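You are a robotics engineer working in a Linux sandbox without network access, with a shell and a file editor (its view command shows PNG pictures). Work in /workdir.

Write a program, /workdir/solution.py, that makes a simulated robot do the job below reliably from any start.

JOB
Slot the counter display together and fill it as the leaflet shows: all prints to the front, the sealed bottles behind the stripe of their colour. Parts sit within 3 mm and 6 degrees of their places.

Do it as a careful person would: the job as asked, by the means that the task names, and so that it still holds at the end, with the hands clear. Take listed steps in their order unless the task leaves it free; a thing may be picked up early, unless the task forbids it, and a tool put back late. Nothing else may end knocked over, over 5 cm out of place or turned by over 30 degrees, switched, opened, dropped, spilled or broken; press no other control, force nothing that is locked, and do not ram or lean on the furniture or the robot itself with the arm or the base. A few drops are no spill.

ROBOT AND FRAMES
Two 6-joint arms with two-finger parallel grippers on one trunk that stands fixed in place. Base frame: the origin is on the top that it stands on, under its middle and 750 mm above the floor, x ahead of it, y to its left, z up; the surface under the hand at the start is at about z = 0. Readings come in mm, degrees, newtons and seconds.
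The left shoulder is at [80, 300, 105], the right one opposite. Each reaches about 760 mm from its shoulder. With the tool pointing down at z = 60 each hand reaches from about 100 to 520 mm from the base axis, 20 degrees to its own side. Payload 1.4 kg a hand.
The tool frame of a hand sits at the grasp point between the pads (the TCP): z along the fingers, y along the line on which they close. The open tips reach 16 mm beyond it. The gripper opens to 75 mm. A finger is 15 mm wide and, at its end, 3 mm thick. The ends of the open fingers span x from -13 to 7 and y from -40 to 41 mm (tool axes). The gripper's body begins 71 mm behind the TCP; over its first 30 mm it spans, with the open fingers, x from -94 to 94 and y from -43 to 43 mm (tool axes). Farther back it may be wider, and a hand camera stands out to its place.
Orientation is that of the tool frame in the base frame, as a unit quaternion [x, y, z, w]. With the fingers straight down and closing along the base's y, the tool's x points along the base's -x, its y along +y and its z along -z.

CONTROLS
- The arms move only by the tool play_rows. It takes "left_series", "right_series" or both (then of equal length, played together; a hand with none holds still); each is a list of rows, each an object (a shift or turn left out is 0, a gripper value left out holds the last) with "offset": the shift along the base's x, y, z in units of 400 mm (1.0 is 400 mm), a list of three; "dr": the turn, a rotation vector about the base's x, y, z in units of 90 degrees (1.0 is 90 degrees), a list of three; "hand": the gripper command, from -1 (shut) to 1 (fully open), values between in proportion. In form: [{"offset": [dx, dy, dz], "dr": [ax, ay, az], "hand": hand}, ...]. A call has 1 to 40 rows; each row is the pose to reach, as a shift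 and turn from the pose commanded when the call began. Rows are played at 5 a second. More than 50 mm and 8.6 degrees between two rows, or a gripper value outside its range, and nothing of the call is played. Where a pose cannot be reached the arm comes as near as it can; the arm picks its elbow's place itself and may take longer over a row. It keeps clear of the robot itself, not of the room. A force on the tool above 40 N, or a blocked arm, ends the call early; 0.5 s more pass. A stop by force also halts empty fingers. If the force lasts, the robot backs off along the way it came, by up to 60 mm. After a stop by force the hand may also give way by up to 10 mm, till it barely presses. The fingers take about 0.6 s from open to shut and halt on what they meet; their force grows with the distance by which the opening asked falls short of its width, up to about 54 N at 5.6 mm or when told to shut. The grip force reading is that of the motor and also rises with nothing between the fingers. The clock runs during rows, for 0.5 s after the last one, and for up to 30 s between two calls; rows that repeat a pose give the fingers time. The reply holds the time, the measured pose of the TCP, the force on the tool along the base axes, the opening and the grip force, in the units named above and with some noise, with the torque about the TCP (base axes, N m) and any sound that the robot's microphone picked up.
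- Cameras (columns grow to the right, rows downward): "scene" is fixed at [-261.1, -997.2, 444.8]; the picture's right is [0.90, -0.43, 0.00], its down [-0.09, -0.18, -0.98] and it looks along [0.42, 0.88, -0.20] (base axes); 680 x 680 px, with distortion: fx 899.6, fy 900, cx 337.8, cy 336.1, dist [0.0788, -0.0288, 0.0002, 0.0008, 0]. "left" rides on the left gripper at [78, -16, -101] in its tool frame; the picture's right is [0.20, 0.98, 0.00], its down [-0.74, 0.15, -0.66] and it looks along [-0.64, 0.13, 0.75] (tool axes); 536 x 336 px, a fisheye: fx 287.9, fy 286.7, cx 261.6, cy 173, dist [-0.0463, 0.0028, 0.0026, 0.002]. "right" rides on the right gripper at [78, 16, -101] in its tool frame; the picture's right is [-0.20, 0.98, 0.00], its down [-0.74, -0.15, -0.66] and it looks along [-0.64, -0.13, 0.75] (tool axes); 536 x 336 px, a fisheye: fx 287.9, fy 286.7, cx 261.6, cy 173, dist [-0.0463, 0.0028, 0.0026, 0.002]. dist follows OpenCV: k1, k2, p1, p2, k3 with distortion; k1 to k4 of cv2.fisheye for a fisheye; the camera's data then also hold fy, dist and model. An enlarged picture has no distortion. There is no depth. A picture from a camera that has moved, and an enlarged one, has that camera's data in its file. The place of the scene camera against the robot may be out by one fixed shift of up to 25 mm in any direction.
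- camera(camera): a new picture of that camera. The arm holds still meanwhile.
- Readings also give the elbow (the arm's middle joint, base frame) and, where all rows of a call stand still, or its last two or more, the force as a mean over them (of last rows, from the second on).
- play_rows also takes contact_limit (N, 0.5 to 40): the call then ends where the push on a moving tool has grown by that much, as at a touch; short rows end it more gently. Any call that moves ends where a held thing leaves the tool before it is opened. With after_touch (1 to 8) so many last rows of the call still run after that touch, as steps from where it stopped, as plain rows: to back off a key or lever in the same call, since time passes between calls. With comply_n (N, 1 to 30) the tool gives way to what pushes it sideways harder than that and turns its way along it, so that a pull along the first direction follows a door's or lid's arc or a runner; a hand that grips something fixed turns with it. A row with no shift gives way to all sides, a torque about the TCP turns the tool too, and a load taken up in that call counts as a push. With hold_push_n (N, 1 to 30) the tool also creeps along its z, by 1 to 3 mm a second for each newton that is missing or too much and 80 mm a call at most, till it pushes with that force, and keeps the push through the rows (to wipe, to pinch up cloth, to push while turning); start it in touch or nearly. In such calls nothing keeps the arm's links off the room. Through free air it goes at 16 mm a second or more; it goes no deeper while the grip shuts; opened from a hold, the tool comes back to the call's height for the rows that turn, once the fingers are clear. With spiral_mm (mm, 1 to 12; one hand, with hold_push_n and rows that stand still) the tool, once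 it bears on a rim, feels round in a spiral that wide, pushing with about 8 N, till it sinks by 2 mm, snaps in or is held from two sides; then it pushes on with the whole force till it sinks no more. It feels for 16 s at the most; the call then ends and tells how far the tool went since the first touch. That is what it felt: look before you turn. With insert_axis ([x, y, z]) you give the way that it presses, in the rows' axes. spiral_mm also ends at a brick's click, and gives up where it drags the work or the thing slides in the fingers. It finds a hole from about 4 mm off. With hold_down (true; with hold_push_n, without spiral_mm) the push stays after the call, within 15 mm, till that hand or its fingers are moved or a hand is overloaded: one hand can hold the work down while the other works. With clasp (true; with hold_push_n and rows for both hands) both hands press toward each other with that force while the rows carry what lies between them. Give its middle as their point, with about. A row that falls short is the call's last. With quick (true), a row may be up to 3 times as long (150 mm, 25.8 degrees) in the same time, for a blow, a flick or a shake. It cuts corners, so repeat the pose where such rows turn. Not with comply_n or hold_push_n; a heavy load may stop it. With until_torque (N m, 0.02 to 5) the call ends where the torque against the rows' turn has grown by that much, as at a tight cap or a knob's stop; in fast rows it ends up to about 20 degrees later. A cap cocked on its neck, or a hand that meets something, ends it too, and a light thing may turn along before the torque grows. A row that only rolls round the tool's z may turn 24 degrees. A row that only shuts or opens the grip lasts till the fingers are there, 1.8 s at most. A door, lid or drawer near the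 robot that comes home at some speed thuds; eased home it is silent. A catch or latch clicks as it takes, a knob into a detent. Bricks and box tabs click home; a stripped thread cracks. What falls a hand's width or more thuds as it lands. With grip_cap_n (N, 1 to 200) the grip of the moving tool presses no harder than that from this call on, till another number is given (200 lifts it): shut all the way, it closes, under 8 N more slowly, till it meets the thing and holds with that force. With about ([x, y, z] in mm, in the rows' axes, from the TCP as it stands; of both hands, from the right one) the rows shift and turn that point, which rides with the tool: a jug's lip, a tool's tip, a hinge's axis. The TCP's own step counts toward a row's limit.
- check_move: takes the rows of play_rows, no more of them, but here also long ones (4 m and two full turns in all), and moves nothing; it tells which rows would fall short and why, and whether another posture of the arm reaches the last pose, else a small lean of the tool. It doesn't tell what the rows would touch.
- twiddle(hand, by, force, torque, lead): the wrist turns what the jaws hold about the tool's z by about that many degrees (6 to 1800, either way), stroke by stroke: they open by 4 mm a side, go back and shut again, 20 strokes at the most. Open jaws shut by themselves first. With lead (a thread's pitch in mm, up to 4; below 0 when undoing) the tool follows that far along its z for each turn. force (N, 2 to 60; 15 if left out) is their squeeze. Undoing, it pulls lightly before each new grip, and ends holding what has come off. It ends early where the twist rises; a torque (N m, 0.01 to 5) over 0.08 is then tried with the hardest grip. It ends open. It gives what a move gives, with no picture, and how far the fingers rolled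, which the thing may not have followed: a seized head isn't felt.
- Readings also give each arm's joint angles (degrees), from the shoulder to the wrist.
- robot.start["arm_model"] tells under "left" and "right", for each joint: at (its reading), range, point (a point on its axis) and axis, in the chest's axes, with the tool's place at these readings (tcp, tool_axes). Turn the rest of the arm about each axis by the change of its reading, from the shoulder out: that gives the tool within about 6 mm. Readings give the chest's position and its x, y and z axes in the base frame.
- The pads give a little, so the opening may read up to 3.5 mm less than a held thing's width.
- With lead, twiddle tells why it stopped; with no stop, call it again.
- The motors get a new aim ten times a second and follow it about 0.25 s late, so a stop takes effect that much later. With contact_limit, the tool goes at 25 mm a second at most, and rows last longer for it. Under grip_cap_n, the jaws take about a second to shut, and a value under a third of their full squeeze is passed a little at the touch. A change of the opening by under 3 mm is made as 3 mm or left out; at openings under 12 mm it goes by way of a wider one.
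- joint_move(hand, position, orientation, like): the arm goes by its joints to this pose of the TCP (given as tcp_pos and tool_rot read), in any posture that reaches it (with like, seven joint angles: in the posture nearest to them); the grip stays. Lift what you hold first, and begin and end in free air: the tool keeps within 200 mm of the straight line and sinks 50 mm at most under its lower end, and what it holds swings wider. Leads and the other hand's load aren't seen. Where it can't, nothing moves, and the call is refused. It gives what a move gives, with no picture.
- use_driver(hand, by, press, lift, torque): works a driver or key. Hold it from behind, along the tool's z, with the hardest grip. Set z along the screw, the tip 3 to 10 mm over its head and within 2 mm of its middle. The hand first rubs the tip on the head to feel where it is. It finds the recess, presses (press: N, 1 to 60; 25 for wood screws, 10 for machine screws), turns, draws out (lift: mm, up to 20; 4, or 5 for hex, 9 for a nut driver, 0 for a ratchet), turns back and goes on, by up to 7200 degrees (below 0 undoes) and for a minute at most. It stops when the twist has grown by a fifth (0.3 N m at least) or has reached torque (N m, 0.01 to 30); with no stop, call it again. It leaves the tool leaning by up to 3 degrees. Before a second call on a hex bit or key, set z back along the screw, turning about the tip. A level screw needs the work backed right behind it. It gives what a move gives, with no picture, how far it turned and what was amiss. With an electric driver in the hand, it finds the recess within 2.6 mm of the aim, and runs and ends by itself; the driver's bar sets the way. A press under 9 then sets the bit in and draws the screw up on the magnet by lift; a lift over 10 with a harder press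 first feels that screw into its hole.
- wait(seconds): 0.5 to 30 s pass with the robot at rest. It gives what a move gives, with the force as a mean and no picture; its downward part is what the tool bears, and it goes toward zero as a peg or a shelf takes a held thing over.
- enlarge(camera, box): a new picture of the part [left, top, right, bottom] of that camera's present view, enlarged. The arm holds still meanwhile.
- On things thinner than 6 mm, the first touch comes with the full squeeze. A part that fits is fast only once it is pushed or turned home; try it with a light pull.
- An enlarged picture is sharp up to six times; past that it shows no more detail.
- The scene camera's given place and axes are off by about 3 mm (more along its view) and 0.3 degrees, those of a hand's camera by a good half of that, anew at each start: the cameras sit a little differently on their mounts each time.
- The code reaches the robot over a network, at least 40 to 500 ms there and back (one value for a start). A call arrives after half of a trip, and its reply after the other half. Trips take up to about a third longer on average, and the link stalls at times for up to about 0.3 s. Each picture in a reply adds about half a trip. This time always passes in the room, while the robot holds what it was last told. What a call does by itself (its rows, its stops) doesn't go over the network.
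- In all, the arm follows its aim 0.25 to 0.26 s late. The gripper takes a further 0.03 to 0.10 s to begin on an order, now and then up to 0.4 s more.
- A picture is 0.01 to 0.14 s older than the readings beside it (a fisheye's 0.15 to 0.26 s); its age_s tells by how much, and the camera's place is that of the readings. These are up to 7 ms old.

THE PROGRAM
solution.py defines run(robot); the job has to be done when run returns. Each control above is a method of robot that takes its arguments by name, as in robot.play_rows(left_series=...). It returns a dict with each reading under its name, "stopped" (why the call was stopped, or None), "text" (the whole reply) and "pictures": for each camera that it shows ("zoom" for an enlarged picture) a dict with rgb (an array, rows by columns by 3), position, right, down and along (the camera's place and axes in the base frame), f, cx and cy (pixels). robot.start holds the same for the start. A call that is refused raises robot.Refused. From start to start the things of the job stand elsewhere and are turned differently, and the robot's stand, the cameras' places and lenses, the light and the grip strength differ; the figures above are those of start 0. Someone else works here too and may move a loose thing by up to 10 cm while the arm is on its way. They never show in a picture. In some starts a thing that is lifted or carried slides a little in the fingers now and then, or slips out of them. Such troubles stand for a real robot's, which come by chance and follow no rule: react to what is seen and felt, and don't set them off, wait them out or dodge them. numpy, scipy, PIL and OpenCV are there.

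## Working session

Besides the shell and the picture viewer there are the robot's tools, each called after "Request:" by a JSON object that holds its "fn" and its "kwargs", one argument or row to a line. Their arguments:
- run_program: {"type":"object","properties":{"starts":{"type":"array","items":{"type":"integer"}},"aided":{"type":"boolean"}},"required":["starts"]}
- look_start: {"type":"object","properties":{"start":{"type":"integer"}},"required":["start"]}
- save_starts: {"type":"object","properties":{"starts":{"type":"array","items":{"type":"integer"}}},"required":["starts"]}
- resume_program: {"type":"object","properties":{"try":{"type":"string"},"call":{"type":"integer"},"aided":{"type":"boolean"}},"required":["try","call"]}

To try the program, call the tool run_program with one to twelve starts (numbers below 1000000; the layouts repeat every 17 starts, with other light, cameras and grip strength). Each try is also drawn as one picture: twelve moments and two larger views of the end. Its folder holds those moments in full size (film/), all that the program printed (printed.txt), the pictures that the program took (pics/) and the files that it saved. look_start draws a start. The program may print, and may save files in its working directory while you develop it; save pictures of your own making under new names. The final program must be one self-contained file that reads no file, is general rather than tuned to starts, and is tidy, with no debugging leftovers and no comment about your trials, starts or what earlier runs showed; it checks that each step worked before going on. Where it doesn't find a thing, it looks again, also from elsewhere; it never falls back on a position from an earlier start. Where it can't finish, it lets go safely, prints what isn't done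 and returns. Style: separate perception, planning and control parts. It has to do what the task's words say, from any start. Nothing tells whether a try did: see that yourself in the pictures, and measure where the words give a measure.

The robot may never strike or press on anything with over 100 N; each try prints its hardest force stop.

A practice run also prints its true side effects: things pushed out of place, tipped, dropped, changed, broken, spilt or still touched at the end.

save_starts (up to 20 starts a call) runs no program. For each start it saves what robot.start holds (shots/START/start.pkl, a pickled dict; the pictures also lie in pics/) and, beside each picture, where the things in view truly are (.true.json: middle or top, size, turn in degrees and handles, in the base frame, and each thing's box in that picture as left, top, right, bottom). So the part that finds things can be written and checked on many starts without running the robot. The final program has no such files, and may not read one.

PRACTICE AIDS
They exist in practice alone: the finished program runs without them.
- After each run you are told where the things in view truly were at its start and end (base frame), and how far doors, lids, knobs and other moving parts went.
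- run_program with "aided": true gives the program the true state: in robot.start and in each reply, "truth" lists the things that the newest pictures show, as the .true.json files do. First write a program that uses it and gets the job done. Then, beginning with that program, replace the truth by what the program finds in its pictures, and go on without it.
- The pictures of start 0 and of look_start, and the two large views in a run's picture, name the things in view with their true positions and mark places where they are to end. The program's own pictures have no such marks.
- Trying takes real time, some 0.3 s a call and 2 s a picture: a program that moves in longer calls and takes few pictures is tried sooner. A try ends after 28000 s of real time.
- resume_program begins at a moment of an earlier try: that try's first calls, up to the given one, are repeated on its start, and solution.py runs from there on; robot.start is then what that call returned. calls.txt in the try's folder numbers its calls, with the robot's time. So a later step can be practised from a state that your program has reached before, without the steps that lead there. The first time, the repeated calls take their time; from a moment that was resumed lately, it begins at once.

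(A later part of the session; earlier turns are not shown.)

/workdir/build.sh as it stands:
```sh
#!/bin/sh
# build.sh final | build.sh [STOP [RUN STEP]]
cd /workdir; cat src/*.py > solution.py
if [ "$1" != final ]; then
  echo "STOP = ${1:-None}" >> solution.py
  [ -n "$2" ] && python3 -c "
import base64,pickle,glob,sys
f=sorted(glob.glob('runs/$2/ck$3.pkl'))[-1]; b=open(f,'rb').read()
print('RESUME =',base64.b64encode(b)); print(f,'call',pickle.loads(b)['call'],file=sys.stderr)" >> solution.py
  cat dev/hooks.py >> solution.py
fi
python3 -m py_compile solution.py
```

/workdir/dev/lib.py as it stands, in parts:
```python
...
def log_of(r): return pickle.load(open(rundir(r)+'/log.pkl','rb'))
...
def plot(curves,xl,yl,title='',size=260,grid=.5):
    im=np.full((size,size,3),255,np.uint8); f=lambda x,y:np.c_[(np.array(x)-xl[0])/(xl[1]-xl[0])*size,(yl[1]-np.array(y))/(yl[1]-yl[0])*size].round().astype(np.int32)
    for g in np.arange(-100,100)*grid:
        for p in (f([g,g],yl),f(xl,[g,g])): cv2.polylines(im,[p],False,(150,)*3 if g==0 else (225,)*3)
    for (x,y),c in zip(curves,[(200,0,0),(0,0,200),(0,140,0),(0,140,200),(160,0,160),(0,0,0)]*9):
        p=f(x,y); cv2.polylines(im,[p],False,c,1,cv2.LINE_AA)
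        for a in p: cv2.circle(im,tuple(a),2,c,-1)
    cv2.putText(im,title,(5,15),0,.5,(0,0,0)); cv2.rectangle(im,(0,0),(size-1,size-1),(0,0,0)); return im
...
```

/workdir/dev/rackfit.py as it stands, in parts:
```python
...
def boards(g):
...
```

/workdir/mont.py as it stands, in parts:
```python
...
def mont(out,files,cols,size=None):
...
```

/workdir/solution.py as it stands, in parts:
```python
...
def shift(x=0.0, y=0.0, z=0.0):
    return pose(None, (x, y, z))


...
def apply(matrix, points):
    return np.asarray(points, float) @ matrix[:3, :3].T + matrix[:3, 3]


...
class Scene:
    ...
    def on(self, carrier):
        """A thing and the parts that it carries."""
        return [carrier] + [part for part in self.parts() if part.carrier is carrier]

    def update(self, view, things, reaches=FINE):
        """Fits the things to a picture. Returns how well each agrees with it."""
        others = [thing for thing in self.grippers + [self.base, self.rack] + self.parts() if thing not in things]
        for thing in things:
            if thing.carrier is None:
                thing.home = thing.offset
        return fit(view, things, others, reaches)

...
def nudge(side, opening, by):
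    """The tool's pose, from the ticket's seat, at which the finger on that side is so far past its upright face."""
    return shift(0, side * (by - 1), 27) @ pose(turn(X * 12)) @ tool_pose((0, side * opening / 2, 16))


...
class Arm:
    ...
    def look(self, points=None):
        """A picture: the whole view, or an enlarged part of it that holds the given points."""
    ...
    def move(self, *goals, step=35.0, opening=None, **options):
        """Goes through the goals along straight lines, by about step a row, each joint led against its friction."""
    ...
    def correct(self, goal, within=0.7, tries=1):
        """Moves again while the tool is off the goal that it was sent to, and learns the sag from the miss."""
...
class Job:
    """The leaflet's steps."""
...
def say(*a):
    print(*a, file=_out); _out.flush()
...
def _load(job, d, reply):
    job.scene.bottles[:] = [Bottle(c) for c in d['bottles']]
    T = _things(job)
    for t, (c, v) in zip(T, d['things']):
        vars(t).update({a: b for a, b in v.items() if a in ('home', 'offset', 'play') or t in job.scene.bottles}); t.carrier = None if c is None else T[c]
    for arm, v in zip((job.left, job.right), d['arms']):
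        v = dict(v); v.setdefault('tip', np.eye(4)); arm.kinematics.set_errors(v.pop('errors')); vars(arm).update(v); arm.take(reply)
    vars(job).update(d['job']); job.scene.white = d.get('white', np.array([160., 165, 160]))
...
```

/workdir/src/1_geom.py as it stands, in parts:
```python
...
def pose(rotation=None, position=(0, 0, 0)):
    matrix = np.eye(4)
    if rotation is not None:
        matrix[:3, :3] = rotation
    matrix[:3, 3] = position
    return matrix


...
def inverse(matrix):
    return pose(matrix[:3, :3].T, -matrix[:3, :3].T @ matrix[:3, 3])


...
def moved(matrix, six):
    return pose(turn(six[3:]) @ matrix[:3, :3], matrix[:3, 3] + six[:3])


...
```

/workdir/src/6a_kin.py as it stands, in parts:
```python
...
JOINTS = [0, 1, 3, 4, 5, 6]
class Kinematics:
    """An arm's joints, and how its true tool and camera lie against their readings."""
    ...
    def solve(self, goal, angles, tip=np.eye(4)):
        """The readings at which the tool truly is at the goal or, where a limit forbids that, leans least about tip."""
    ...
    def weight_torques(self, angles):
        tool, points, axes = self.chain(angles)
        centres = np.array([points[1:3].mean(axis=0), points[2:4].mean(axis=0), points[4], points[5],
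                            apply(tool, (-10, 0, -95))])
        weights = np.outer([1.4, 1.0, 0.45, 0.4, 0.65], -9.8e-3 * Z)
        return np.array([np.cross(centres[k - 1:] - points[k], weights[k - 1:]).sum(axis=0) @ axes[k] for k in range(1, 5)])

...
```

```bash
cd /workdir; grep -c . runs/018_start1/trace.txt; grep "at \[\|STEP\|SEATS\|NOTE\|STOPP" runs/018_start1/trace.txt | cut -c1-150; grep -o "^[0-9]* \|pt [^;]*" runs/018_start1/truth.txt | tail -14 | tr '\n' ' '
```

```text
223
STEP 14 fit the sign call 441 t 705.4
    at [ 5.8 21.  60.9  5.8 20.3 63.1] rot [-0.3 -1.  -0.3] hand [ 40.9   0.6 158.1 103.1   1.  147. ] F [-4.  -5.9 -5.1]
    at [ 2.6 11.8 53.7  2.6 11.1 55.3] rot [-0.7 -0.7 -0.3] hand [ 41.    0.6 158.6 103.4   1.  146.9] F [ 0.2  2.  -2.5]
    at [ 0.7 12.8 63.2  0.7 13.2 63.7] rot [-0.1 -0.2  0.2] hand [ 41.1   0.3 157.5 103.6   0.9 146.8] F [-4.3 -4.2 -5.2]
    at [ 0.5  4.5 46.5  0.5  3.9 47.1] rot [-0.1 -0.3 -0.3] hand [ 41.7   0.6 157.1 103.7   1.1 146.8] F [-2.3 -4.4 -3. ]
    at [-0.9 -0.7 46.9 -0.9 -0.6 46.6] rot [0.1 0.1 0. ] hand [ 41.8   0.5 157.2 103.7   1.  146.8] F [-3.7 -4.3 -2.4]
    at [ 0.9 -0.5 43.5  0.9 -0.8 43.8] rot [-0.1 -0.1 -0.1] hand [ 41.    0.3 157.5 103.9   1.  146.7] F [1.1 1.2 1.4]
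    at [-0.6 -0.7 44.8 -0.6 -0.7 44.9] rot [-0.1 -0.   0. ] hand [ 41.7   0.3 157.5 103.9   0.9 146.6] F [-2.1 -1.2 -1.3]
    at [-3.2 -1.3 39.6 -3.2 -0.6 37.1] rot [-0.4  1.1  0.3] hand [ 41.4   0.1 157.5 103.8   0.8 146.6] F [2.4 4.  3.9]
    at [ 1.5  1.6 42.9  1.5  1.1 43.3] rot [ 0.1 -0.2 -0.2] hand [ 41.8   0.3 157.2 104.    1.  146.4] F [-0.3 -2.  -1.2]
    at [ 1.3  1.2 42.   1.3  0.6 42.4] rot [ 0.1 -0.2 -0.3] hand [ 42.    0.4 157.  103.9   0.9 146.5] F [ 2.6  2.5 -1. ]
    at [ 1.9 -1.3 41.8  1.9 -1.3 42. ] rot [-0.3 -0.1  0. ] hand [ 41.3   0.3 157.2 103.9   0.9 146.5] F [-2.1 -1.6 -2.6]
    at [-0.   1.7 46.3 -0.   1.8 45.9] rot [0.4 0.2 0.1] hand [ 41.9   0.6 156.8 104.1   1.  146.3] F [1.7 1.6 1. ]
    at [ 0.1  0.1 44.   0.1  0.5 43.5] rot [0.2 0.2 0.1] hand [ 41.3   0.6 156.6 103.8   1.  146.6] F [-2.7 -2.5 -1.4]
    at [-0.7 -1.3 39.1 -0.7 -1.  36.9] rot [-0.   1.   0.2] hand [ 39.2  -0.1 157.6 103.5   0.8 147. ] F [1.8 2.3 4.9]
    at [ 0.2 -0.7 42.5  0.2 -0.6 43.6] rot [-0.  -0.5  0.1] hand [ 40.4  -0.  157.7 104.1   0.9 146.4] F [1.3 1.7 1.7]
    at [ 0.3 -1.7 39.4  0.2 -1.3 40.6] rot [-0.4 -0.5  0.2] hand [ 41.3  -0.  157.7 104.3   0.8 146.2] F [ 0.2  0.  -3.6]
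    at [ 0.4 -0.7 43.4  0.4 -0.5 43.2] rot [-0.1  0.1  0.1] hand [ 41.7   0.1 157.7 104.2   0.8 146.3] F [-2.3 -1.4 -2.6]
    at [ 0.7 -0.  44.8  0.7  0.2 44.3] rot [0.2 0.2 0.1] hand [ 41.2  -0.  157.8 104.    0.8 146.4] F [-2.9 -3.5 -3.2]
    at [-3.8  5.3 38.9 -3.9  4.8 37.1] rot [ 1.   0.8 -0.2] hand [ 43.1   0.5 157.4 104.3   0.9 146.1] F [-4.1 -4.2 -0.6]
    at [-0.  -1.1 44.9 -0.  -1.1 43.7] rot [-0.1  0.5 -0. ] hand [ 41.6   0.3 157.7 104.    0.9 146.5] F [4.1 5.1 1.5]
    at [ 2.5 -1.  43.9  2.5 -1.1 44.3] rot [ 0.  -0.2 -0.1] hand [ 41.5   0.2 157.9 104.1   0.9 146.4] F [-2.  -3.5 -3.4]
    at [ 1.5 -1.4 44.5  1.5 -1.6 44.9] rot [-0.  -0.2 -0.1] hand [ 42.3   0.4 157.7 104.2   0.9 146.2] F [-2.2 -2.4 -2.6]
    at [-1.9 -2.1 37.5 -1.9 -0.9 36.4] rot [0.4 0.5 0.5] hand [ 42.6   0.1 157.9 104.4   0.8 146. ] F [1.7 2.2 3.2]
    at [-1.   0.2 48.6 -1.   0.3 46.9] rot [0.1 0.8 0. ] hand [ 41.   -0.2 158.3 104.2   0.7 146.3] F [1.1 0.9 0.6]
    at [ 0.4  1.2 46.   0.4  1.3 46. ] rot [0.3 0.  0. ] hand [ 41.8   0.1 157.8 104.2   0.7 146.1] F [ 0.4 -1.2  2.3]
    at [ 1.3 -0.6 43.2  1.2 -0.7 42.6] rot [-0.   0.3 -0. ] hand [ 39.7  -0.4 158.5 104.    0.7 146.5] F [-1.2 -1.6 -1.9]
    at [-1.9  3.4 39.  -2.   3.2 38.1] rot [ 0.6  0.4 -0.1] hand [ 41.6   0.  157.5 104.3   0.7 146.1] F [1.4 0.1 2.1]
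    at [ 1.1 -3.9 40.8  1.1 -3.2 41.8] rot [-0.3 -0.4  0.3] hand [ 41.7  -0.2 157.7 104.4   0.6 145.9] F [-1.6 -2.2 -3.2]
    at [ 1.9 -2.4 40.2  1.9 -2.6 40.6] rot [-0.2 -0.2 -0.1] hand [ 40.9  -0.5 158.2 104.2   0.6 146.1] F [-0.3  0.  -2.2]
    at [-0.2 -0.9 45.7 -0.2 -0.9 44.7] rot [0.1 0.4 0. ] hand [ 40.2  -0.7 158.7 104.3   0.6 146.2] F [3.4 4.  1.1]
    at [ 0.3 -0.3 46.7  0.3 -0.5 46.4] rot [ 0.2  0.2 -0.1] hand [ 40.1  -0.8 159.  104.6   0.7 146. ] F [3.1 3.3 1.9]
    at [ 1.6  0.7 44.3  1.6  0.1 44.5] rot [ 0.1 -0.1 -0.3] hand [ 40.5  -0.5 158.7 104.6   0.7 146. ] F [-0.3 -1.4 -1.2]
    at [ 0.2 -0.1 36.2  0.2 -0.1 35.5] rot [0.1 0.3 0. ] hand [ 42.2  -0.2 158.3 104.7   0.8 145.8] F [3.2 2.6 4.5]
    at [-7.6 -2.8 25.3 -7.8 -1.5 18.8] rot [0.2 2.9 0.6] hand [ 41.9  -0.3 158.3 104.6   0.7 145.9] F [0.  0.5 2.2]
  SEATS lb [0.5, -0.7, 1.2, -0.8, 0.1, 0.1]
STEP 15 fit the price ticket call 566 t 893.3
    at [-1.4 -4.7 21.4 -1.4 -4.6 21.1] rot [2.3 0.4 0.1] hand [ 0.9  1.4 38.3 -0.   0.1 -0. ] F [ 0.6 -1.1  1.9]
    at [ 0.8 -6.6 26.3  0.8 -6.8 26.6] rot [ 6.  -0.4 -0.3] hand [ 0.8  1.2 37.9  0.1  0.1 -0. ] F [-0.4 -0.7  1.4]
    at [-0.8 -5.5 19.4 -0.8 -5.3 18.8] rot [4.8 0.6 0.2] hand [ 0.8  1.1 37.8  0.1  0.2 -0. ] F [-2.1 -0.3 -1.6]
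    at [-0.2  1.  11.8 -0.2  0.8 11.7] rot [ 4.7  0.1 -0.2] hand [ 0.9  1.  37.7  0.2  0.2 -0. ] F [-0.7  0.9 -1.3]
    at [-0.2  0.4 11.3 -0.2  0.3 11.2] rot [ 4.3  0.2 -0.1] hand [ 1.   1.  37.8  0.4  0.2 -0. ] F [ 0.5  1.1 -1.8]
    at [2.  3.8 7.6 2.  3.6 7.8] rot [ 5.1 -0.3 -0.2] hand [ 1.6  1.  37.9  0.4  0.4 -0. ] F [ 2.1 -1.1 12. ]
    at [ 0.7 -0.2 11.6  0.7 -0.3 11.8] rot [ 4.5 -0.2 -0.1] hand [ 1.5  0.9 37.8  0.6  0.4 -0. ] F [0.6 1.5 0.2]
    at [ 0.7 -0.8 11.6  0.7 -0.9 11.7] rot [ 4.5 -0.1 -0.1] hand [ 1.6  1.  37.9  0.6  0.4 -0.1] F [1.5 0.5 0.1]
    at [-0.1 -0.6 11.7 -0.1 -0.5 11.8] rot [ 4.6 -0.1  0.1] hand [ 1.7  1.  37.9  0.6  0.4 -0.1] F [-0.4 -1.  -0.8]
    at [ 0.5  0.3 -0.1  0.5  0.3  0.1] rot [ 4.9 -0.1  0. ] hand [ 1.7  1.  37.9  0.6  0.4 -0.1] F [ 0.5 -0.5  2.4]
    at [ 0.2  0.5 -0.3  0.2  0.5 -0.1] rot [ 4.8 -0.3  0.1] hand [ 1.7  1.  37.9  0.6  0.4 -0.1] F [-4.7 -1.5  7.2]
  SEATS lb [-0.8, -0.7, 1.0, -0.3, -0.8, 0.1] | pt [0.1, -0.1, -0.0, 3.0, 0.0, -0.0]
608  pt 220,240,28 y-90.0 t10 609  pt 220,240,28 y-90.0 t10 610  pt 223,240,28 y-90.0 t1 611  pt 223,240,28 y-90.0 t1 612  pt 220,240,28 y-90.0 t10 613  pt 220,240,28 y-90.0 t10 614  pt 220,240,28 y-90.0 t10 
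```

```bash
cd /workdir && awk '$1>=590' runs/018_start1/truth.txt | grep -o "^[0-9]* \|pt [^;]*" | tr '\n' ' '; echo; tail -22 runs/018_start1/trace.txt | cut -c1-170; cd dev;  OMP_NUM_THREADS=1 python3 lib.py 018_start1 1.5 $(grep "  fit" ../runs/018_start1/trace.txt | tail -2 | awk '{print $2}')
```

```text
590  pt 221,241,39 y-90.0 t5 591  pt 224,238,36 y-90.0 t6 592  pt 224,238,36 y-90.0 t6 593  pt 219,241,38 y-90.0 t5 594  pt 220,239,40 y-90.0 t6 595  pt 220,239,40 y-90.0 t6 596  pt 220,239,40 y-90.0 t6 597  pt 220,239,40 y-90.0 t6 598  pt 220,239,40 y-90.0 t6 599  pt 220,239,40 y-90.0 t6 600  pt 220,240,40 y-90.0 t6 601  pt 220,240,40 y-90.0 t6 602  pt 221,240,28 y-90.0 t6 603  pt 221,240,28 y-90.0 t6 604  pt 221,240,28 y-90.0 t5 605  pt 221,240,28 y-90.0 t5 606  pt 221,240,30 y-90.0 t5 607  pt 220,240,28 y-90.0 t10 608  pt 220,240,28 y-90.0 t10 609  pt 220,240,28 y-90.0 t10 610  pt 223,240,28 y-90.0 t1 611  pt 223,240,28 y-90.0 t1 612  pt 220,240,28 y-90.0 t10 613  pt 220,240,28 y-90.0 t10 614  pt 220,240,28 y-90.0 t10 
    at [ 0.7 -0.8 11.6  0.7 -0.9 11.7] rot [ 4.5 -0.1 -0.1] hand [ 1.6  1.  37.9  0.6  0.4 -0.1] F [1.5 0.5 0.1]
  move 599 l [219. 237.  62.] miss [ 0.1 -0.8 -0.  -0.1  0.1 -0.3] dq [ 0.1  0.1 -0.1 -0.  -0.2 -0.1] sag [-0.6 -0.4 -0.2  0.1 -0.3 -0.6]
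  move 600 l [219. 238.  62.] miss [ 0.4  0.1  0.1 -0.2  0.1  0.2] dq [-0.3 -0.  -0.1 -0.  -0.2 -0. ] sag [-0.6 -0.4 -0.2  0.1 -0.2 -0.6]
  fit 601 base [292.8 238.6   0.9   0.4  -0.2  -0.5] base 0.85 lsb 0.00 rsb 0.00 ld 0.00 lsd 0.66 rsd 0.00 fb 0.89 sign 0.00 pt 0.50
    at [-0.1 -0.6 11.7 -0.1 -0.5 11.8] rot [ 4.6 -0.1  0.1] hand [ 1.7  1.  37.9  0.6  0.4 -0.1] F [-0.4 -1.  -0.8]
  move 602 l [220. 238.  50.] miss [ 0.9  0.2  1.8 -0.2 -0.1  0.4] dq [-0.4 -0.1 -0.4  0.3 -0.2 -0. ] sag [-0.6 -0.4 -0.2  0.1 -0.2 -0.6]
  fit 603 base [292.7 239.4   0.5   0.3   0.1  -0.3] base 0.58 lsb 0.00 rsb 0.00 ld 0.00 lsd 0.55 rsd 0.00 fb 0.91 sign 0.00 pt 0.34
    at [ 0.5  0.3 -0.1  0.5  0.3  0.1] rot [ 4.9 -0.1  0. ] hand [ 1.7  1.  37.9  0.6  0.4 -0.1] F [ 0.5 -0.5  2.4]
  move 604 l [220. 238.  50.] miss [-0.1 -0.1  4.3 -0.2 -0.2 -0. ] dq [-0.1 -0.6 -0.7  1.  -0.2 -0.2] sag [-0.6 -0.4 -0.2  0.1 -0.2 -0.6]
  fit 605 base [292.5 238.6  -0.1   0.4   0.2  -0.4] base 0.61 lsb 0.00 rsb 0.00 ld 0.00 lsd 0.51 rsd 0.00 fb 0.92 sign 0.00 pt 0.28
    at [ 0.2  0.5 -0.3  0.2  0.5 -0.1] rot [ 4.8 -0.3  0.1] hand [ 1.7  1.  37.9  0.6  0.4 -0.1] F [-4.7 -1.5  7.2]
  move 606 l [220. 238.  52.] miss [ 0.3  0.7  1.7 -0.1 -0.1  0.1] dq [-0.3 -0.2 -0.3  0.4 -0.  -0.2] sag [-0.6 -0.4 -0.2  0.1 -0.2 -0.6]
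  grip 607 l 12.9 [-2.3  2.3 -1.5]
  move 608 l [221. 238.  84.] miss [ 0.7  0.2  2.1 -0.2 -0.2  0.1] dq [-0.2 -0.3 -0.3  0.3 -0.1 -0.2] sag [-0.6 -0.4 -0.2  0.1 -0.2 -0.6]
  fit 609 base [292.1 239.8  -0.7   0.6   0.9  -0.2] base 0.66 lsb 0.33 rsb 0.00 ld 0.51 lsd 0.55 rsd 0.00 fb 0.87 sign 0.64 pt 0.63 rb 0.00 mb 0.03 rb 0.00 lb 0.52 mb 0.
  move 610 l [226. 241.  57.] miss [ 1.1  1.5  0.3 -0.  -0.1  0. ] dq [-0.6 -0.1 -0.   0.  -0.  -0.5] sag [-0.6 -0.4 -0.2  0.1 -0.2 -0.6]
  move 611 l [225. 240.  56.] miss [ 0.3  0.2 -0.2  0.   0.1  0.1] dq [-0.1  0.2 -0.  -0.   0.   0.1] sag [-0.3 -0.4 -0.2  0.1 -0.2 -0.3]
  move 612 l [216. 238.  77.] miss [-0.9 -1.5  0.9 -0.3 -0.1 -0.2] dq [ 0.4 -0.3 -0.1  0.1 -0.1  0.2] sag [-0.3 -0.4 -0.2  0.1 -0.2 -0.3]
  fit 613 base [292.4 239.1   0.8   0.5   0.4  -0.4] base 0.52 lsb 0.65 rsb 0.00 ld 0.25 lsd 0.77 rsd 0.00 fb 0.85 sign 0.00 pt 0.57 rb 0.00 mb 0.00 rb 0.00 lb 0.00 mb 0.
  move 614 l [176. 237. 178.] miss [-0.3 -0.   0.1 -4.5 -3.4 -0.3] dq [-0.2 -0.6  0.2 -0.3 -0.3 -0.2] sag [-0.3 -0.4 -0.2  0.1 -0.2 -0.3]
  SEATS lb [-0.8, -0.7, 1.0, -0.3, -0.8, 0.1] | pt [0.1, -0.1, -0.0, 3.0, 0.0, -0.0]
END call 614 t 964.9 cpu 40.767446031
```

View /workdir/v/a.png

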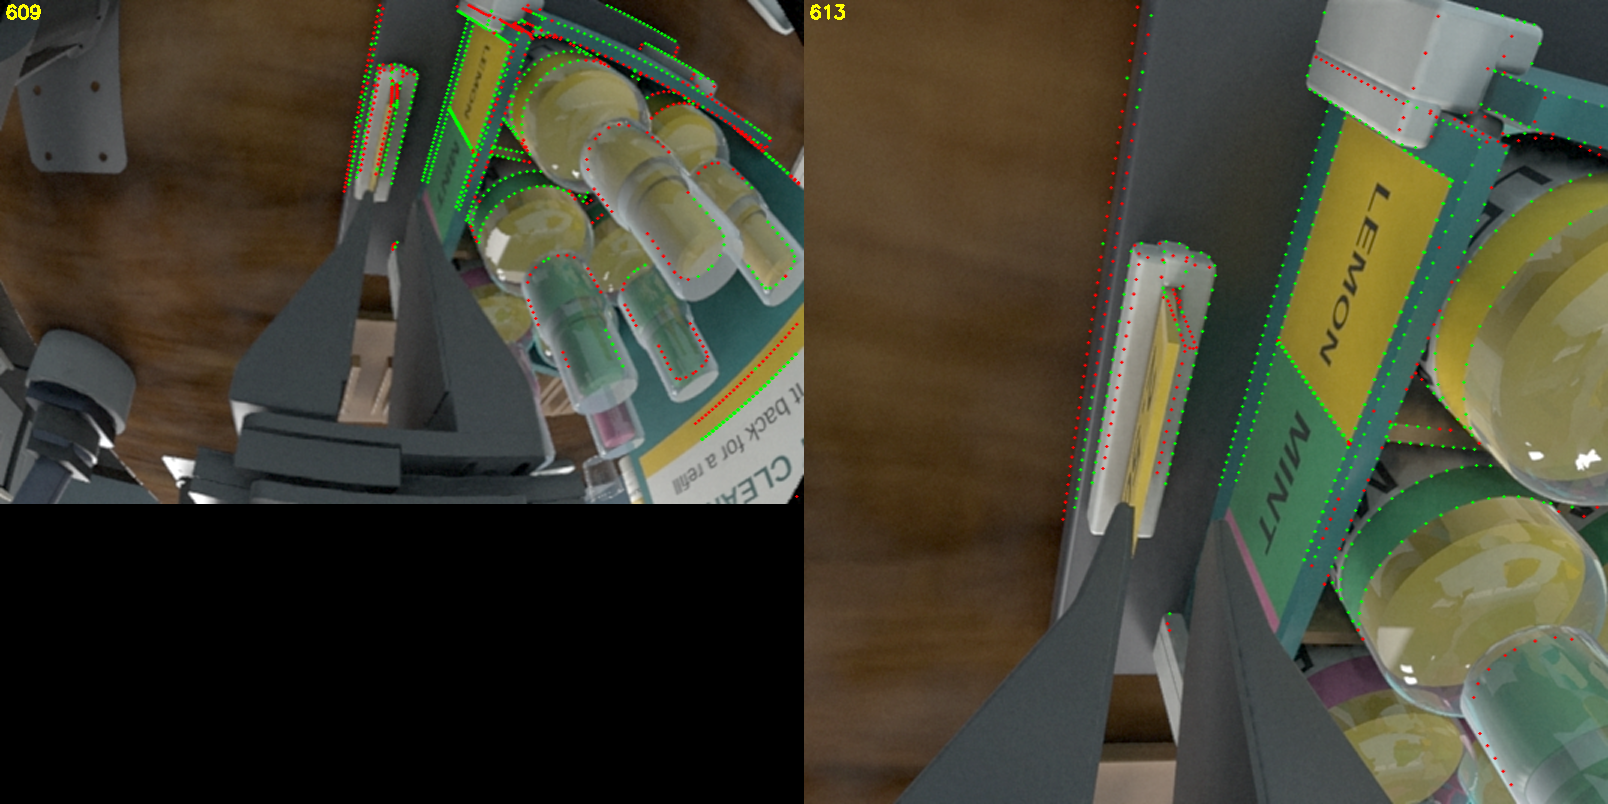

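```bash
cd /workdir && cat > dev/exp1.py <<'E'

def _tk(tag):
    T = ROBOT.last['truth']; T = T.get('things', T) if isinstance(T, dict) else T
    say('TK', tag, ROBOT.n, [(t['centre'], t['tilt'], t.get('foot_top_z')) for t in T if 'ticket' in t['name']])
def exp(job):
    arm, ticket = job.left, job.boards['price ticket']
    seat = job.base.pose @ ticket.seat
    arm.move(shift(z=20) @ seat @ nudge(1, 14, -8), opening=14)
    job.scene.update(arm.look(), job.scene.on(job.base)); seat = job.base.pose @ ticket.seat
    for by in (-1.5, -0.7, 0.0, 0.7, 1.5, 2.5):
        beside, pushed = (seat @ nudge(1, 14, depth) for depth in (-7, by))
        arm.move(shift(z=15) @ beside, beside, step=5, opening=14); _tk('beside')
        arm.move(pushed, step=2); arm.correct(pushed, 0.4, 2); _tk('pushed %g' % by)
        arm.move(shift(z=10) @ pushed, step=1.5); _tk('up')
        ROBOT.wait(seconds=3); _tk('waited')
    arm.look(apply(ticket.pose, ticket.shape.corners * (2.5, 40, 1)))
Job.steps = lambda job: (_load(job, CK, NOW), [("exp", partial(exp, job))])[1]
E
./build.sh None 018_start1 15 && cat dev/exp1.py >> solution.py
```

```text
runs/018_start1/ck15.pkl call 614
```

Request:
{"fn": "resume_program", "kwargs": {
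  "try": "018_start1",
  "call": 614,
  "aided": true
}}

```text
start 1: the program ran to its end; ended at 1049 s after 39 calls; force stops 0; side effects: none; picture: runs/019_start1/film.png
truly, at the start (base frame, mm): price ticket middle [234.0, 40.0, 24.0], turned -90.0 degrees; short divider middle [266.0, 40.0, 33.0], turned -90.0 degrees; short divider middle [300.0, 40.0, 33.0], turned -90.0 degrees; long divider middle [335.0, 40.0, 33.0], turned -90.0 degrees; striped front board middle [369.0, 40.0, 34.0], turned -90.0 degrees; sloped side board middle [403.0, 40.0, 51.0], turned -90.0 degrees; sloped side board middle [437.0, 40.0, 51.0], turned -90.0 degrees; tall sign board middle [474.0, 40.0, 101.0], turned -90.0 degrees; sealed lemon spray middle [413.0, 478.0, 64.0], turned -5.0 degrees; sealed mint spray middle [282.0, 489.0, 64.0], turned 45.0 degrees; sealed rose spray middle [396.0, 405.0, 64.0], turned 89.0 degrees; sealed lemon spray middle [322.0, 411.0, 64.0], turned -25.0 degrees; sealed mint spray middle [411.0, 326.0, 60.0], turned 114.0 degrees; sealed rose spray middle [348.0, 483.0, 64.0], turned -115.0 degrees; dust cap middle [395.0, -248.0, 112.0], turned 40.0 degrees; black spray button middle [395.0, -248.0, 113.0], slid to -0.0 (shut 0.0, open 6.0)
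truly, at the end (base frame, mm): price ticket middle [223.0, 240.0, 28.0], turned -90.0 degrees; short divider middle [292.0, 217.0, 37.0], turned 0.0 degrees; short divider middle [292.0, 262.0, 37.0], turned 0.0 degrees; long divider middle [293.0, 240.0, 37.0], turned -90.0 degrees; striped front board middle [247.0, 240.0, 38.0], turned -90.0 degrees; sloped side board middle [293.0, 308.0, 55.0], turned 0.0 degrees; sloped side board middle [293.0, 172.0, 55.0], turned 0.0 degrees; tall sign board middle [337.0, 240.0, 105.0], turned -90.0 degrees; sealed lemon spray middle [269.0, 285.0, 80.0], turned 0.0 degrees; sealed mint spray middle [314.0, 238.0, 80.0], turned 0.0 degrees; sealed rose spray middle [314.0, 195.0, 80.0], turned 0.0 degrees; sealed lemon spray middle [314.0, 284.0, 80.0], turned -2.0 degrees; sealed mint spray middle [270.0, 240.0, 80.0], turned 179.0 degrees; sealed rose spray middle [269.0, 195.0, 80.0], turned -179.0 degrees; display base middle [283.0, 240.0, 26.0], turned -90.0 degrees; dust cap middle [395.0, -248.0, 112.0], turned 40.0 degrees
truly, parts that move: black spray button slides from 0 (shut) to 6 (open) mm: -0 at the start, -0 to -0 on the way, -0 at the end
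```

```bash
cd /workdir; grep "TK" runs/019_start1/trace.txt
```

```text
TK beside 617 [([220.0, 240.0, 28.0], 10, [12.0, 44.0])]
TK pushed -1.5 620 [([221.0, 240.0, 28.0], 6, [12.0, 44.0])]
TK up 621 [([220.0, 240.0, 28.0], 10, [12.0, 44.0])]
TK waited 622 [([220.0, 240.0, 28.0], 10, [12.0, 44.0])]
TK beside 623 [([220.0, 240.0, 28.0], 10, [12.0, 44.0])]
TK pushed -0.7 626 [([221.0, 240.0, 28.0], 5, [12.0, 44.0])]
TK up 627 [([220.0, 240.0, 28.0], 10, [12.0, 44.0])]
TK waited 628 [([220.0, 240.0, 28.0], 10, [12.0, 44.0])]
TK beside 629 [([220.0, 240.0, 28.0], 10, [12.0, 44.0])]
TK pushed 0 632 [([222.0, 240.0, 28.0], 3, [12.0, 44.0])]
TK up 633 [([220.0, 240.0, 28.0], 10, [12.0, 44.0])]
TK waited 634 [([220.0, 240.0, 28.0], 10, [12.0, 44.0])]
TK beside 635 [([220.0, 240.0, 28.0], 10, [12.0, 44.0])]
TK pushed 0.7 638 [([222.0, 240.0, 28.0], 2, [12.0, 44.0])]
TK up 639 [([220.0, 240.0, 28.0], 10, [12.0, 44.0])]
TK waited 640 [([220.0, 240.0, 28.0], 10, [12.0, 44.0])]
TK beside 641 [([220.0, 240.0, 28.0], 10, [12.0, 44.0])]
TK pushed 1.5 644 [([223.0, 240.0, 28.0], 1, [12.0, 44.0])]
TK up 645 [([223.0, 240.0, 28.0], 1, [12.0, 44.0])]
TK waited 646 [([223.0, 240.0, 28.0], 1, [12.0, 44.0])]
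TK beside 647 [([223.0, 240.0, 28.0], 1, [12.0, 44.0])]
TK pushed 2.5 650 [([223.0, 240.0, 28.0], 3, [12.0, 44.0])]
TK up 651 [([223.0, 240.0, 28.0], 3, [12.0, 44.0])]
TK waited 652 [([223.0, 240.0, 28.0], 3, [12.0, 44.0])]
```

```bash
cd /workdir/dev && OMP_NUM_THREADS=1 python3 - <<'E'
from lib import *
L=log_of('018_start1'); tr={e[1]:e[3]['truth'] for e in L if e[0]!='fit' and 'truth' in e[3]}
rd={e[1]:e[3] for e in L if e[0]=='play_rows'}
for e in L:
    if e[0]=='fit' and e[1]<566:
        A=e[2]['after']; B=A[0]['pose']; s=[s for s in A if s['name']=='sign']
        if not s: continue
        T=tr[e[1]]; T=T['things'] if isinstance(T,dict) else T
        t=[t for t in T if 'sign' in t['name']]
        c=apply(inverse(B)@s[0]['pose'],(0,0,92.5))+(292.6,240,0)
        if t: print(e[1],c.round(1),(c-t[0]['centre']).round(1),t[0]['yaw'],t[0]['tilt'],t[0]['foot_top_z'],'%.2f %.2f'%(e[3]['base'],e[3]['sign']))
E
grep -A32 "fit 45[0-9]" ../runs/018_start1/trace.txt | head -36 | cut -c1-160; OMP_NUM_THREADS=1 python3 lib.py 018_start1 1.0 $(grep "  fit" ../runs/018_start1/trace.txt | sed -n '2p;8p;9p' | awk '{print $2}')
```

```text
445 [359.3 235.8 166.5] [-0.7 -0.2 -0.5] -90.0 1 [73.0, 262.0] 0.55 0.81
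449 [350.7 238.5 159. ] [-1.3 -1.5 -1. ] -90.0 1 [66.0, 254.0] 0.43 0.71
453 [351.2 239.6 168. ] [-1.8 -1.4 -1. ] -89.0 1 [76.0, 262.0] 0.50 0.62
457 [342.5 240.  151.3] [-0.5 -0.   0.3] -90.0 1 [57.0, 244.0] 0.49 0.73
461 [337.2 240.8 151.3] [-0.8 -0.2  0.3] -89.0 0 [58.0, 243.0] 0.50 0.58
465 [337.5 239.3 148.2] [-1.5 -0.7  0.2] -90.0 0 [55.0, 241.0] 0.50 0.64
469 [337.6 240.6 149.3] [-0.4 -0.4  0.3] -89.0 0 [57.0, 242.0] 0.49 0.65
471 [337.8 241.4 142.8] [-2.2  0.4 -0.2] -90.0 1 [49.0, 237.0] 0.48 0.41
475 [339.3 238.8 147.6] [-0.7 -0.2  0.6] -90.0 0 [54.0, 240.0] 0.47 0.68
479 [338.9 239.  146.7] [-1.1 -0.   0.7] -90.0 0 [53.0, 239.0] 0.47 0.67
483 [337.2 238.3 146.4] [-0.8 -0.7  0.4] -89.0 0 [53.0, 239.0] 0.48 0.63
487 [339.2 239.7 150.6] [-0.8 -0.3  0.6] -89.0 0 [58.0, 243.0] 0.47 0.68
489 [338.1 239.5 148.2] [-0.9 -0.5  0.2] -89.0 0 [55.0, 240.0] 0.49 0.62
491 [337.  239.2 142.5] [-2.  -1.8 -0.5] -89.0 1 [50.0, 236.0] 0.48 0.65
495 [337.5 240.6 147.5] [-1.5 -1.4 -0.5] -89.0 1 [55.0, 241.0] 0.49 0.68
499 [337.2 240.6 144.5] [-0.8 -1.4  0.5] -89.0 1 [51.0, 237.0] 0.49 0.69
503 [337.6 239.5 147.8] [-0.4 -0.5 -0.2] -90.0 0 [55.0, 240.0] 0.48 0.68
507 [337.9 239.  149. ] [-1.1 -1.   0. ] -89.0 0 [57.0, 242.0] 0.48 0.66
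509 [341.6 242.6 142.5] [-0.4  0.6 -1.5] -90.0 1 [50.0, 237.0] 0.47 0.51
513 [337.1 239.2 148.8] [-0.9 -0.8  0.8] -90.0 0 [56.0, 241.0] 0.49 0.58
517 [337.  237.8 148.6] [-1.  -0.2 -0.4] -90.0 0 [56.0, 242.0] 0.47 0.63
521 [336.6 238.8 149.2] [-0.4 -0.2  0.2] -90.0 0 [57.0, 242.0] 0.47 0.65
523 [336.  241.1 141.4] [-2.   1.1 -0.6] -89.0 1 [49.0, 235.0] 0.49 0.35
527 [338.2 239.8 152.3] [-0.8 -1.2 -0.7] -90.0 1 [60.0, 246.0] 0.49 0.58
531 [338.9 239.5 150.5] [-1.1 -0.5 -0.5] -90.0 0 [59.0, 244.0] 0.48 0.67
535 [337.5 238.3 147.4] [-1.5 -1.7 -0.6] -90.0 0 [56.0, 241.0] 0.48 0.67
537 [340.3 241.3 143. ] [-1.7 -1.7 -1. ] -90.0 1 [51.0, 237.0] 0.48 0.72
541 [335.  239.6 145.8] [-2.  -0.4 -0.2] -90.0 0 [53.0, 239.0] 0.49 0.33
545 [335.9 238.4 144.9] [-1.1 -1.6 -0.1] -90.0 0 [52.0, 238.0] 0.49 0.68
549 [337.  239.5 149.7] [-2.  -2.5 -1.3] -90.0 0 [58.0, 243.0] 0.50 0.57
553 [337.3 239.4 151. ] [-1.7 -1.6 -2. ] -90.0 0 [60.0, 246.0] 0.49 0.59
557 [338.4 238.5 148.9] [-0.6 -2.5 -1.1] -90.0 0 [58.0, 243.0] 0.47 0.19
559 [337.9 239.3 140.4] [-1.1 -0.7 -1.6] -90.0 0 [49.0, 235.0] 0.50 0.61
561 [335.6 243.  126.4] [-2.4  3.   6.4] -90.0 1 [27.0, 213.0] 0.48 0.16
565 [336.4 242.  115.6] [-0.6  2.  10.6] -90.0 1 [12.0, 197.0] 0.48 0.24
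  fit 453 base [292.9 242.6   2.3   0.1  -0.2  -0.5] base 0.50 lsb 0.81 rsb 0.00 ld 0.00 lsd 0.43 rsd 0.52 fb 0.77 sign 0.62
    at [ 0.7 12.8 63.2  0.7 13.2 63.7] rot [-0.1 -0.2  0.2] hand [ 41.1   0.3 157.5 103.6   0.9 146.8] F [-4.3 -4.2 -5.2]
  move 454 r [344. 201. 216.] miss [ 2.5  0.4 -3.3 -0.3  0.3  0.1] dq [-0.2  0.7 -0.7  0.5 -0.2 -0.1] sag [ 0.  -0.4 -1.  -0.4 -0.1 -0.1]
  move 455 r [343. 200. 221.] miss [ 1.2 -0.4  1.8  0.2 -0.3 -0. ] dq [-0.1 -0.1 -0.1 -0.1 -0.1 -0.2] sag [ 0.1 -0.8 -0.6 -0.7  0.  -0.1]
  move 456 r [342. 200. 218.] miss [ 0.5 -0.5 -0.8 -0.2  0.2 -0.2] dq [-0.  -0.   0.1  0.1  0.1  0.1] sag [ 0.2 -0.8 -0.6 -0.6  0.1  0.1]
  fit 457 base [292.7 242.5   1.9   0.1  -0.2  -0.5] base 0.49 lsb 0.71 rsb 0.00 ld 0.00 lsd 0.52 rsd 0.54 fb 0.78 sign 0.73
    at [ 0.5  4.5 46.5  0.5  3.9 47.1] rot [-0.1 -0.3 -0.3] hand [ 41.7   0.6 157.1 103.7   1.1 146.8] F [-2.3 -4.4 -3. ]
  move 458 r [337. 201. 215.] miss [-1.1  1.4  0.8 -0.1 -0.   0.2] dq [ 0.2  0.2 -0.6  0.6  0.1 -0.1] sag [ 0.2 -0.8 -0.6 -0.6  0.1  0.1]
  move 459 r [336. 200. 216.] miss [-1.6  0.   1.2  0.2 -0.1  0.1] dq [ 0.1 -0.3  0.4 -0.4  0.   0.1] sag [ 0.1 -0.9 -0.2 -1.   0.   0.1]
  move 460 r [337. 200. 217.] miss [-1.1  0.2  2.8  0.2 -0.  -0.1] dq [ 0.1 -0.2 -0.1  0.   0.1  0.2] sag [ 0.  -0.7 -0.4 -0.7  0.   0. ]
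  fit 461 base [292.4 242.5   1.5   0.2  -0.1  -0.6] base 0.50 lsb 0.64 rsb 0.00 ld 0.00 lsd 0.31 rsd 0.41 fb 0.69 sign 0.58
    at [-0.9 -0.7 46.9 -0.9 -0.6 46.6] rot [0.1 0.1 0. ] hand [ 41.8   0.5 157.2 103.7   1.  146.8] F [-3.7 -4.3 -2.4]
  move 462 r [337. 201. 218.] miss [-0.7  1.   3.5  0.3 -0.2  0.2] dq [ 0.1 -0.1 -0.3 -0.  -0.   0. ] sag [ 0.  -0.7 -0.4 -0.7  0.   0. ]
  move 463 r [337. 200. 217.] miss [-0.3  0.6  2.8  0.2 -0.3 -0.2] dq [ 0.1 -0.1 -0.2  0.1  0.3  0. ] sag [-0.  -0.6 -0.2 -0.7  0.   0. ]
  move 464 r [337. 200. 215.] miss [-0.8  0.2  0.5  0.   0.  -0. ] dq [ 0.1 -0.1  0.   0.   0.2  0. ] sag [-0.1 -0.5 -0.1 -0.8 -0.1  0. ]
  fit 465 base [292.4 242.5   1.5   0.2  -0.1  -0.6] base 0.50 lsb 0.66 rsb 0.00 ld 0.00 lsd 0.30 rsd 0.50 fb 0.69 sign 0.64
    at [ 0.9 -0.5 43.5  0.9 -0.8 43.8] rot [-0.1 -0.1 -0.1] hand [ 41.    0.3 157.5 103.9   1.  146.7] F [1.1 1.2 1.4]
  move 466 r [337. 200. 215.] miss [-0.9 -0.6  0.7 -0.   0.   0.2] dq [ 0.  -0.2  0.1  0.2 -0.1 -0.1] sag [-0.1 -0.5 -0.1 -0.8 -0.1  0. ]
  move 467 r [336. 200. 215.] miss [-1.2 -0.5  0.4 -0.  -0.1  0.1] dq [ 0.1 -0.2  0.1  0.2 -0.1 -0.2] sag [-0.1 -0.4 -0.1 -0.9 -0.   0.1]
  move 468 r [337. 200. 216.] miss [-0.3 -0.3  1.2  0.1  0.1 -0. ] dq [-0.  -0.2  0.1 -0.  -0.1  0.2] sag [-0.2 -0.3 -0.2 -1.   0.   0.2]
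  fit 469 base [292.5 242.6   1.4   0.3  -0.1  -0.6] base 0.49 lsb 0.66 rsb 0.00 ld 0.00 lsd 0.27 rsd 0.41 fb 0.69 sign 0.65
    at [-0.6 -0.7 44.8 -0.6 -0.7 44.9] rot [-0.1 -0.   0. ] hand [ 41.7   0.3 157.5 103.9   0.9 146.6] F [-2.1 -1.2 -1.3]
  move 470 r [338. 200. 208.] miss [0.1 0.8 7.6 1.  0.4 0.2] dq [-0.2 -0.2 -0.6 -0.2 -0.7  0.8] sag [-0.2 -0.3 -0.2 -1.   0.   0.2]
  fit 471 base [292.5 242.6   1.5   0.2  -0.1  -0.6] base 0.48 lsb 0.80 rsb 0.00 ld 0.00 lsd 0.43 rsd 0.62 fb 0.70 sign 0.41
    at [-3.2 -1.3 39.6 -3.2 -0.6 37.1] rot [-0.4  1.1  0.3] hand [ 41.4   0.1 157.5 103.8   0.8 146.6] F [2.4 4.  3.9]
  move 472 r [339. 198. 215.] miss [ 1.9 -0.7  0.9  0.3  0.3 -0.2] dq [-0.3  0.   0.1 -0.4 -0.2  0.4] sag [-0.2 -0.3 -0.2 -1.   0.   0.2]
  move 473 r [338. 198. 214.] miss [ 0.9 -0.7 -0.6 -0.1  0.3 -0.2] dq [-0.1  0.  -0.   0.2  0.1  0.1] sag [ 0.  -0.3 -0.2 -0.8  0.1 -0.1]
  move 474 r [338. 199. 214.] miss [ 1.  -0.5 -0.3 -0.  -0.1 -0.2] dq [-0.1  0.  -0.   0.1  0.1 -0.1] sag [ 0.1 -0.3 -0.2 -0.9  0.1 -0.1]
  fit 475 base [292.6 242.6   1.7   0.2  -0.2  -0.5] base 0.47 lsb 0.69 rsb 0.00 ld 0.00 lsd 0.41 rsd 0.62 fb 0.77 sign 0.68
    at [ 1.5  1.6 42.9  1.5  1.1 43.3] rot [ 0.1 -0.2 -0.2] hand [ 41.8   0.3 157.2 104.    1.  146.4] F [-0.3 -2.  -1.2]
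  move 476 r [339. 199. 215.] miss [ 1.3 -0.1  0.5  0.1 -0.4 -0.2] dq [-0.1  0.  -0.2  0.1  0.2 -0.2] sag [ 0.1 -0.3 -0.2 -0.9  0.1 -0.1]
  move 477 r [338. 198. 212.] miss [ 0.9 -0.5 -1.9 -0.2  0.  -0.2] dq [-0.1  0.   0.2 -0.1  0.2 -0.1] sag [ 0.1 -0.4 -0.1 -0.9 -0.  -0. ]
  move 478 r [338. 199. 213.] miss [ 0.5 -0.3 -1.4 -0.2 -0.1 -0.3] dq [-0.  -0.   0.2 -0.   0.2 -0.1] sag [ 0.1 -0.4 -0.3 -0.9 -0.1  0. ]
  fit 479 base [292.5 242.5   1.7   0.2  -0.2  -0.5] base 0.47 lsb 0.69 rsb 0.00 ld 0.00 lsd 0.38 rsd 0.62 fb 0.77 sign 0.67
    at [ 1.3  1.2 42.   1.3  0.6 42.4] rot [ 0.1 -0.2 -0.3] hand [ 42.    0.4 157.  103.9   0.9 146.5] F [ 2.6  2.5 -1. ]
  move 480 r [337. 199. 213.] miss [-0.1  0.3 -1.2 -0.1 -0.  -0. ] dq [ 0.   0.1  0.1 -0.1  0.1 -0.1] sag [ 0.1 -0.4 -0.3 -0.9 -0.1  0. ]
```

View /workdir/v/a.png

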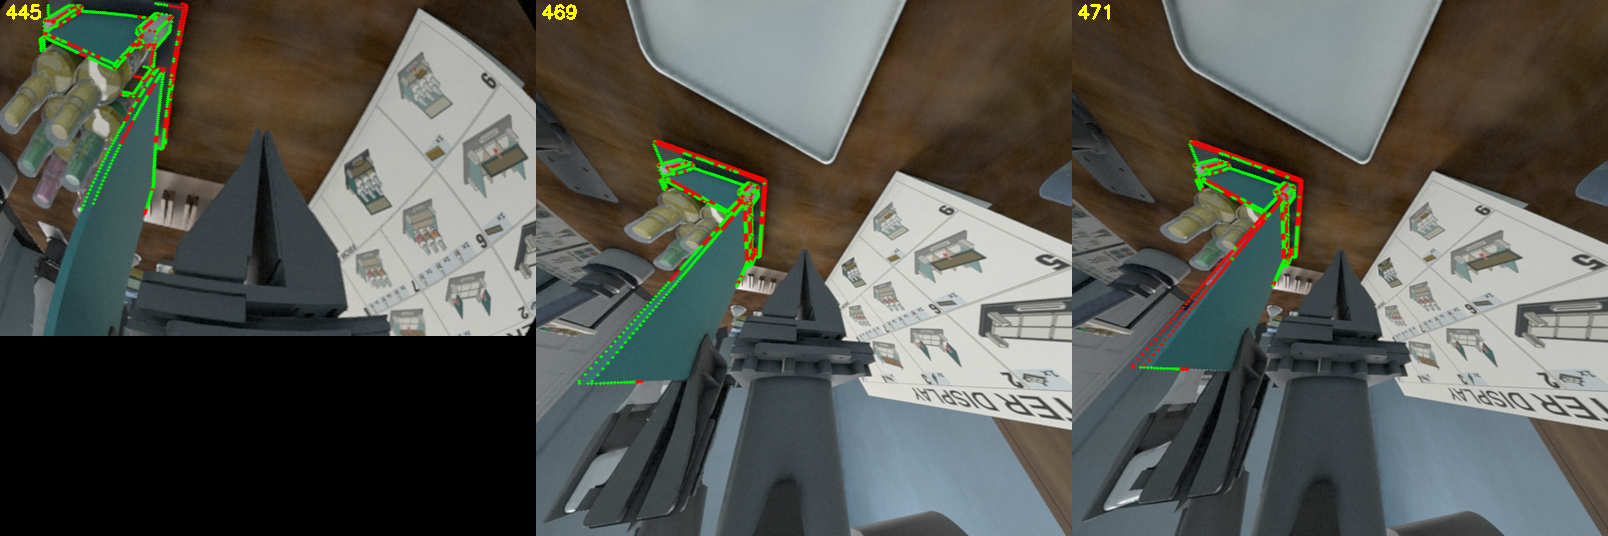

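```bash
cd /workdir/dev && cat > t23.py <<'E'
from lib import *
st=pickle.load(open('/workdir/runs/018_start1/ck14.pkl','rb'))
K=Kinematics(st['start'],'right'); a=pickle.load(open('/workdir/runs/016_start1/ck13.pkl','rb'))['arms'][1]; aim=a['aim']; prev=a['motors']
L=log_of('018_start1'); R=[]
for e in L:
    if e[0]=='play_rows' and 'right_series' in e[2]:
        r=e[2]['right_series'][-1]; aim=moved(aim,np.r_[np.array(r['offset'])*400,np.array(r['dr'])*90])
        rep=e[3]; read=pose(Rotation.from_quat(rep['right_tool_rot']).as_matrix(),rep['right_tcp_pos'])
        q=K.solve(read,prev); qa=K.solve(aim,q)
        R.append((e[1],q-prev,qa-q,rep['right_contact_force'][2])); prev=q
print(prev)
ims=[plot([(np.clip([r[1][j] for r in R if r[3]<3],-1.9,1.9),[r[2][j] for r in R if r[3]<3])][:0],(-2,2),(-2,2),'j%d'%j) for j in range(6)]
for j in range(6):
    for r in R[1:-3]:
        cv2.circle(ims[j],(int((np.clip(r[1][j],-1.9,1.9)+2)*65),int((2-r[2][j])*65)),2,(0,0,200) if r[3]>3 else (200,0,0),-1)
mont('/workdir/v/a.png',ims,6,260)
E
OMP_NUM_THREADS=1 python3 t23.py
```

```text
[ -5.35   4.87  91.38  85.5   18.52 -96.82]
```

View /workdir/v/a.png

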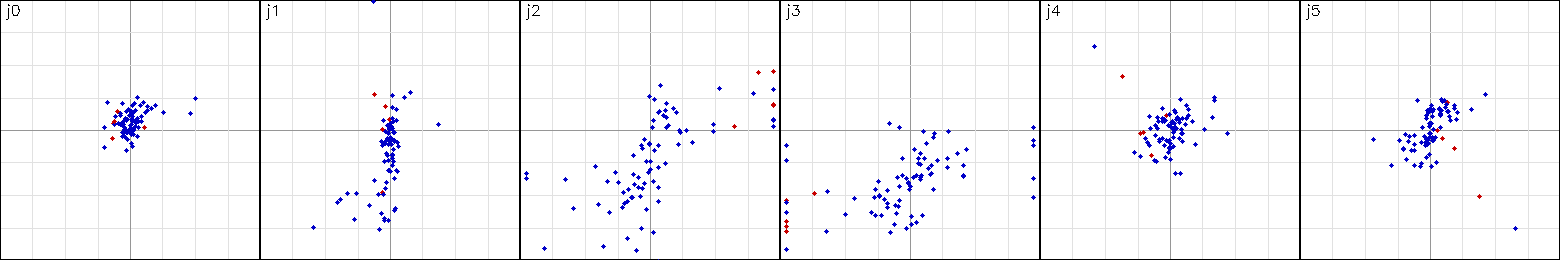

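```bash
cd /workdir/dev && cat > t24.py <<'E'
from lib import *
D=[]
for run,ck in (('013_start0',None),('013_start1',None),('013_start3',None),('013_start4',None),('016_start1','013_start1/ck7'),('018_start1','016_start1/ck13')):
    L=log_of(run); c=pickle.load(open('/workdir/runs/%s.pkl'%(ck or run+'/ck0'),'rb')); st=c['start']
    for k,side in enumerate(('left','right')):
        K=Kinematics(st,side); K.limits=K.limits+np.array([-2.5,2.5]); rp=lambda r:pose(Rotation.from_quat(r[side+'_tool_rot']).as_matrix(),r[side+'_tcp_pos'])
        aim=c['arms'][k]['aim'] if ck else rp(st); prev=c['arms'][k]['motors'] if ck else K.rest
        for e in L:
            if e[0]=='play_rows' and side+'_series' in e[2]:
                A=[moved(aim,np.r_[np.array(r['offset'])*400,np.array(r['dr'])*90]) for r in e[2][side+'_series']]
                rep=e[3]; aim=A[-1]
                if rep['stopped'] or any('reach' in x for x in rep): aim=rp(rep); continue
                q=K.solve(rp(rep),np.array(rep[side+'_joint angles'])[JOINTS]); qa=K.solve(aim,q)
                qb=K.solve(A[-3],qa) if len(A)>2 else prev
                D.append((k,int(run[-1]),np.r_[0,K.weight_torques(q),0],q-prev,qa-qb,qa-q,aim[2,3]-rp(rep)[2,3])); prev=q
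pickle.dump(D,open('/tmp/fr.pkl','wb'))
ims=[]
for j in range(1,5):
    S=[d for d in D if abs(d[3][j])>0.15 and d[3][j]*d[4][j]>0 and abs(d[5][j])<2]
    t=np.array([d[2][j] for d in S]); s=np.sign([d[3][j] for d in S]); e=np.array([d[5][j] for d in S])
    f=lambda p:p[0]+p[1]*t+s*(p[2]+p[3]*np.abs(t))-e
    p=least_squares(f,np.zeros(4),loss='cauchy',f_scale=.15).x; print(j,len(S),'tau',np.percentile(t,[5,50,95]),'sag',p[:2].round(3),'fric',p[2:].round(3),'mad',np.median(np.abs(f(p))))
    lo,hi=t.min(),t.max(); im=plot([],(lo,hi),(-2,2),'j%d'%j,400)
    for a,b,c,d in zip(t,e,s,S): cv2.circle(im,(int((a-lo)/(hi-lo)*399),int((2-b)*100)),2,((0,0,220),(0,140,255))[d[0]] if c>0 else ((200,0,0),(200,160,0))[d[0]],-1)
    ims.append(im)
mont('/workdir/v/a.png',ims,4,400)
E
OMP_NUM_THREADS=1 python3 t24.py
```

```text
1 479 tau [ 2.63  4.66 10.09] sag [-0.03 -0.01] fric [0.17 0.07] mad 0.17181228204191423
2 621 tau [4.88 5.16 6.43] sag [ 0.62 -0.15] fric [ 0.74 -0.03] mad 0.21923694587974385
3 609 tau [0.07 0.28 1.49] sag [ 0.09 -0.45] fric [0.27 0.16] mad 0.18468315582934636
4 322 tau [-0.12  0.01  0.32] sag [-0.03 -0.09] fric [0.29 0.72] mad 0.14157530002230445
```

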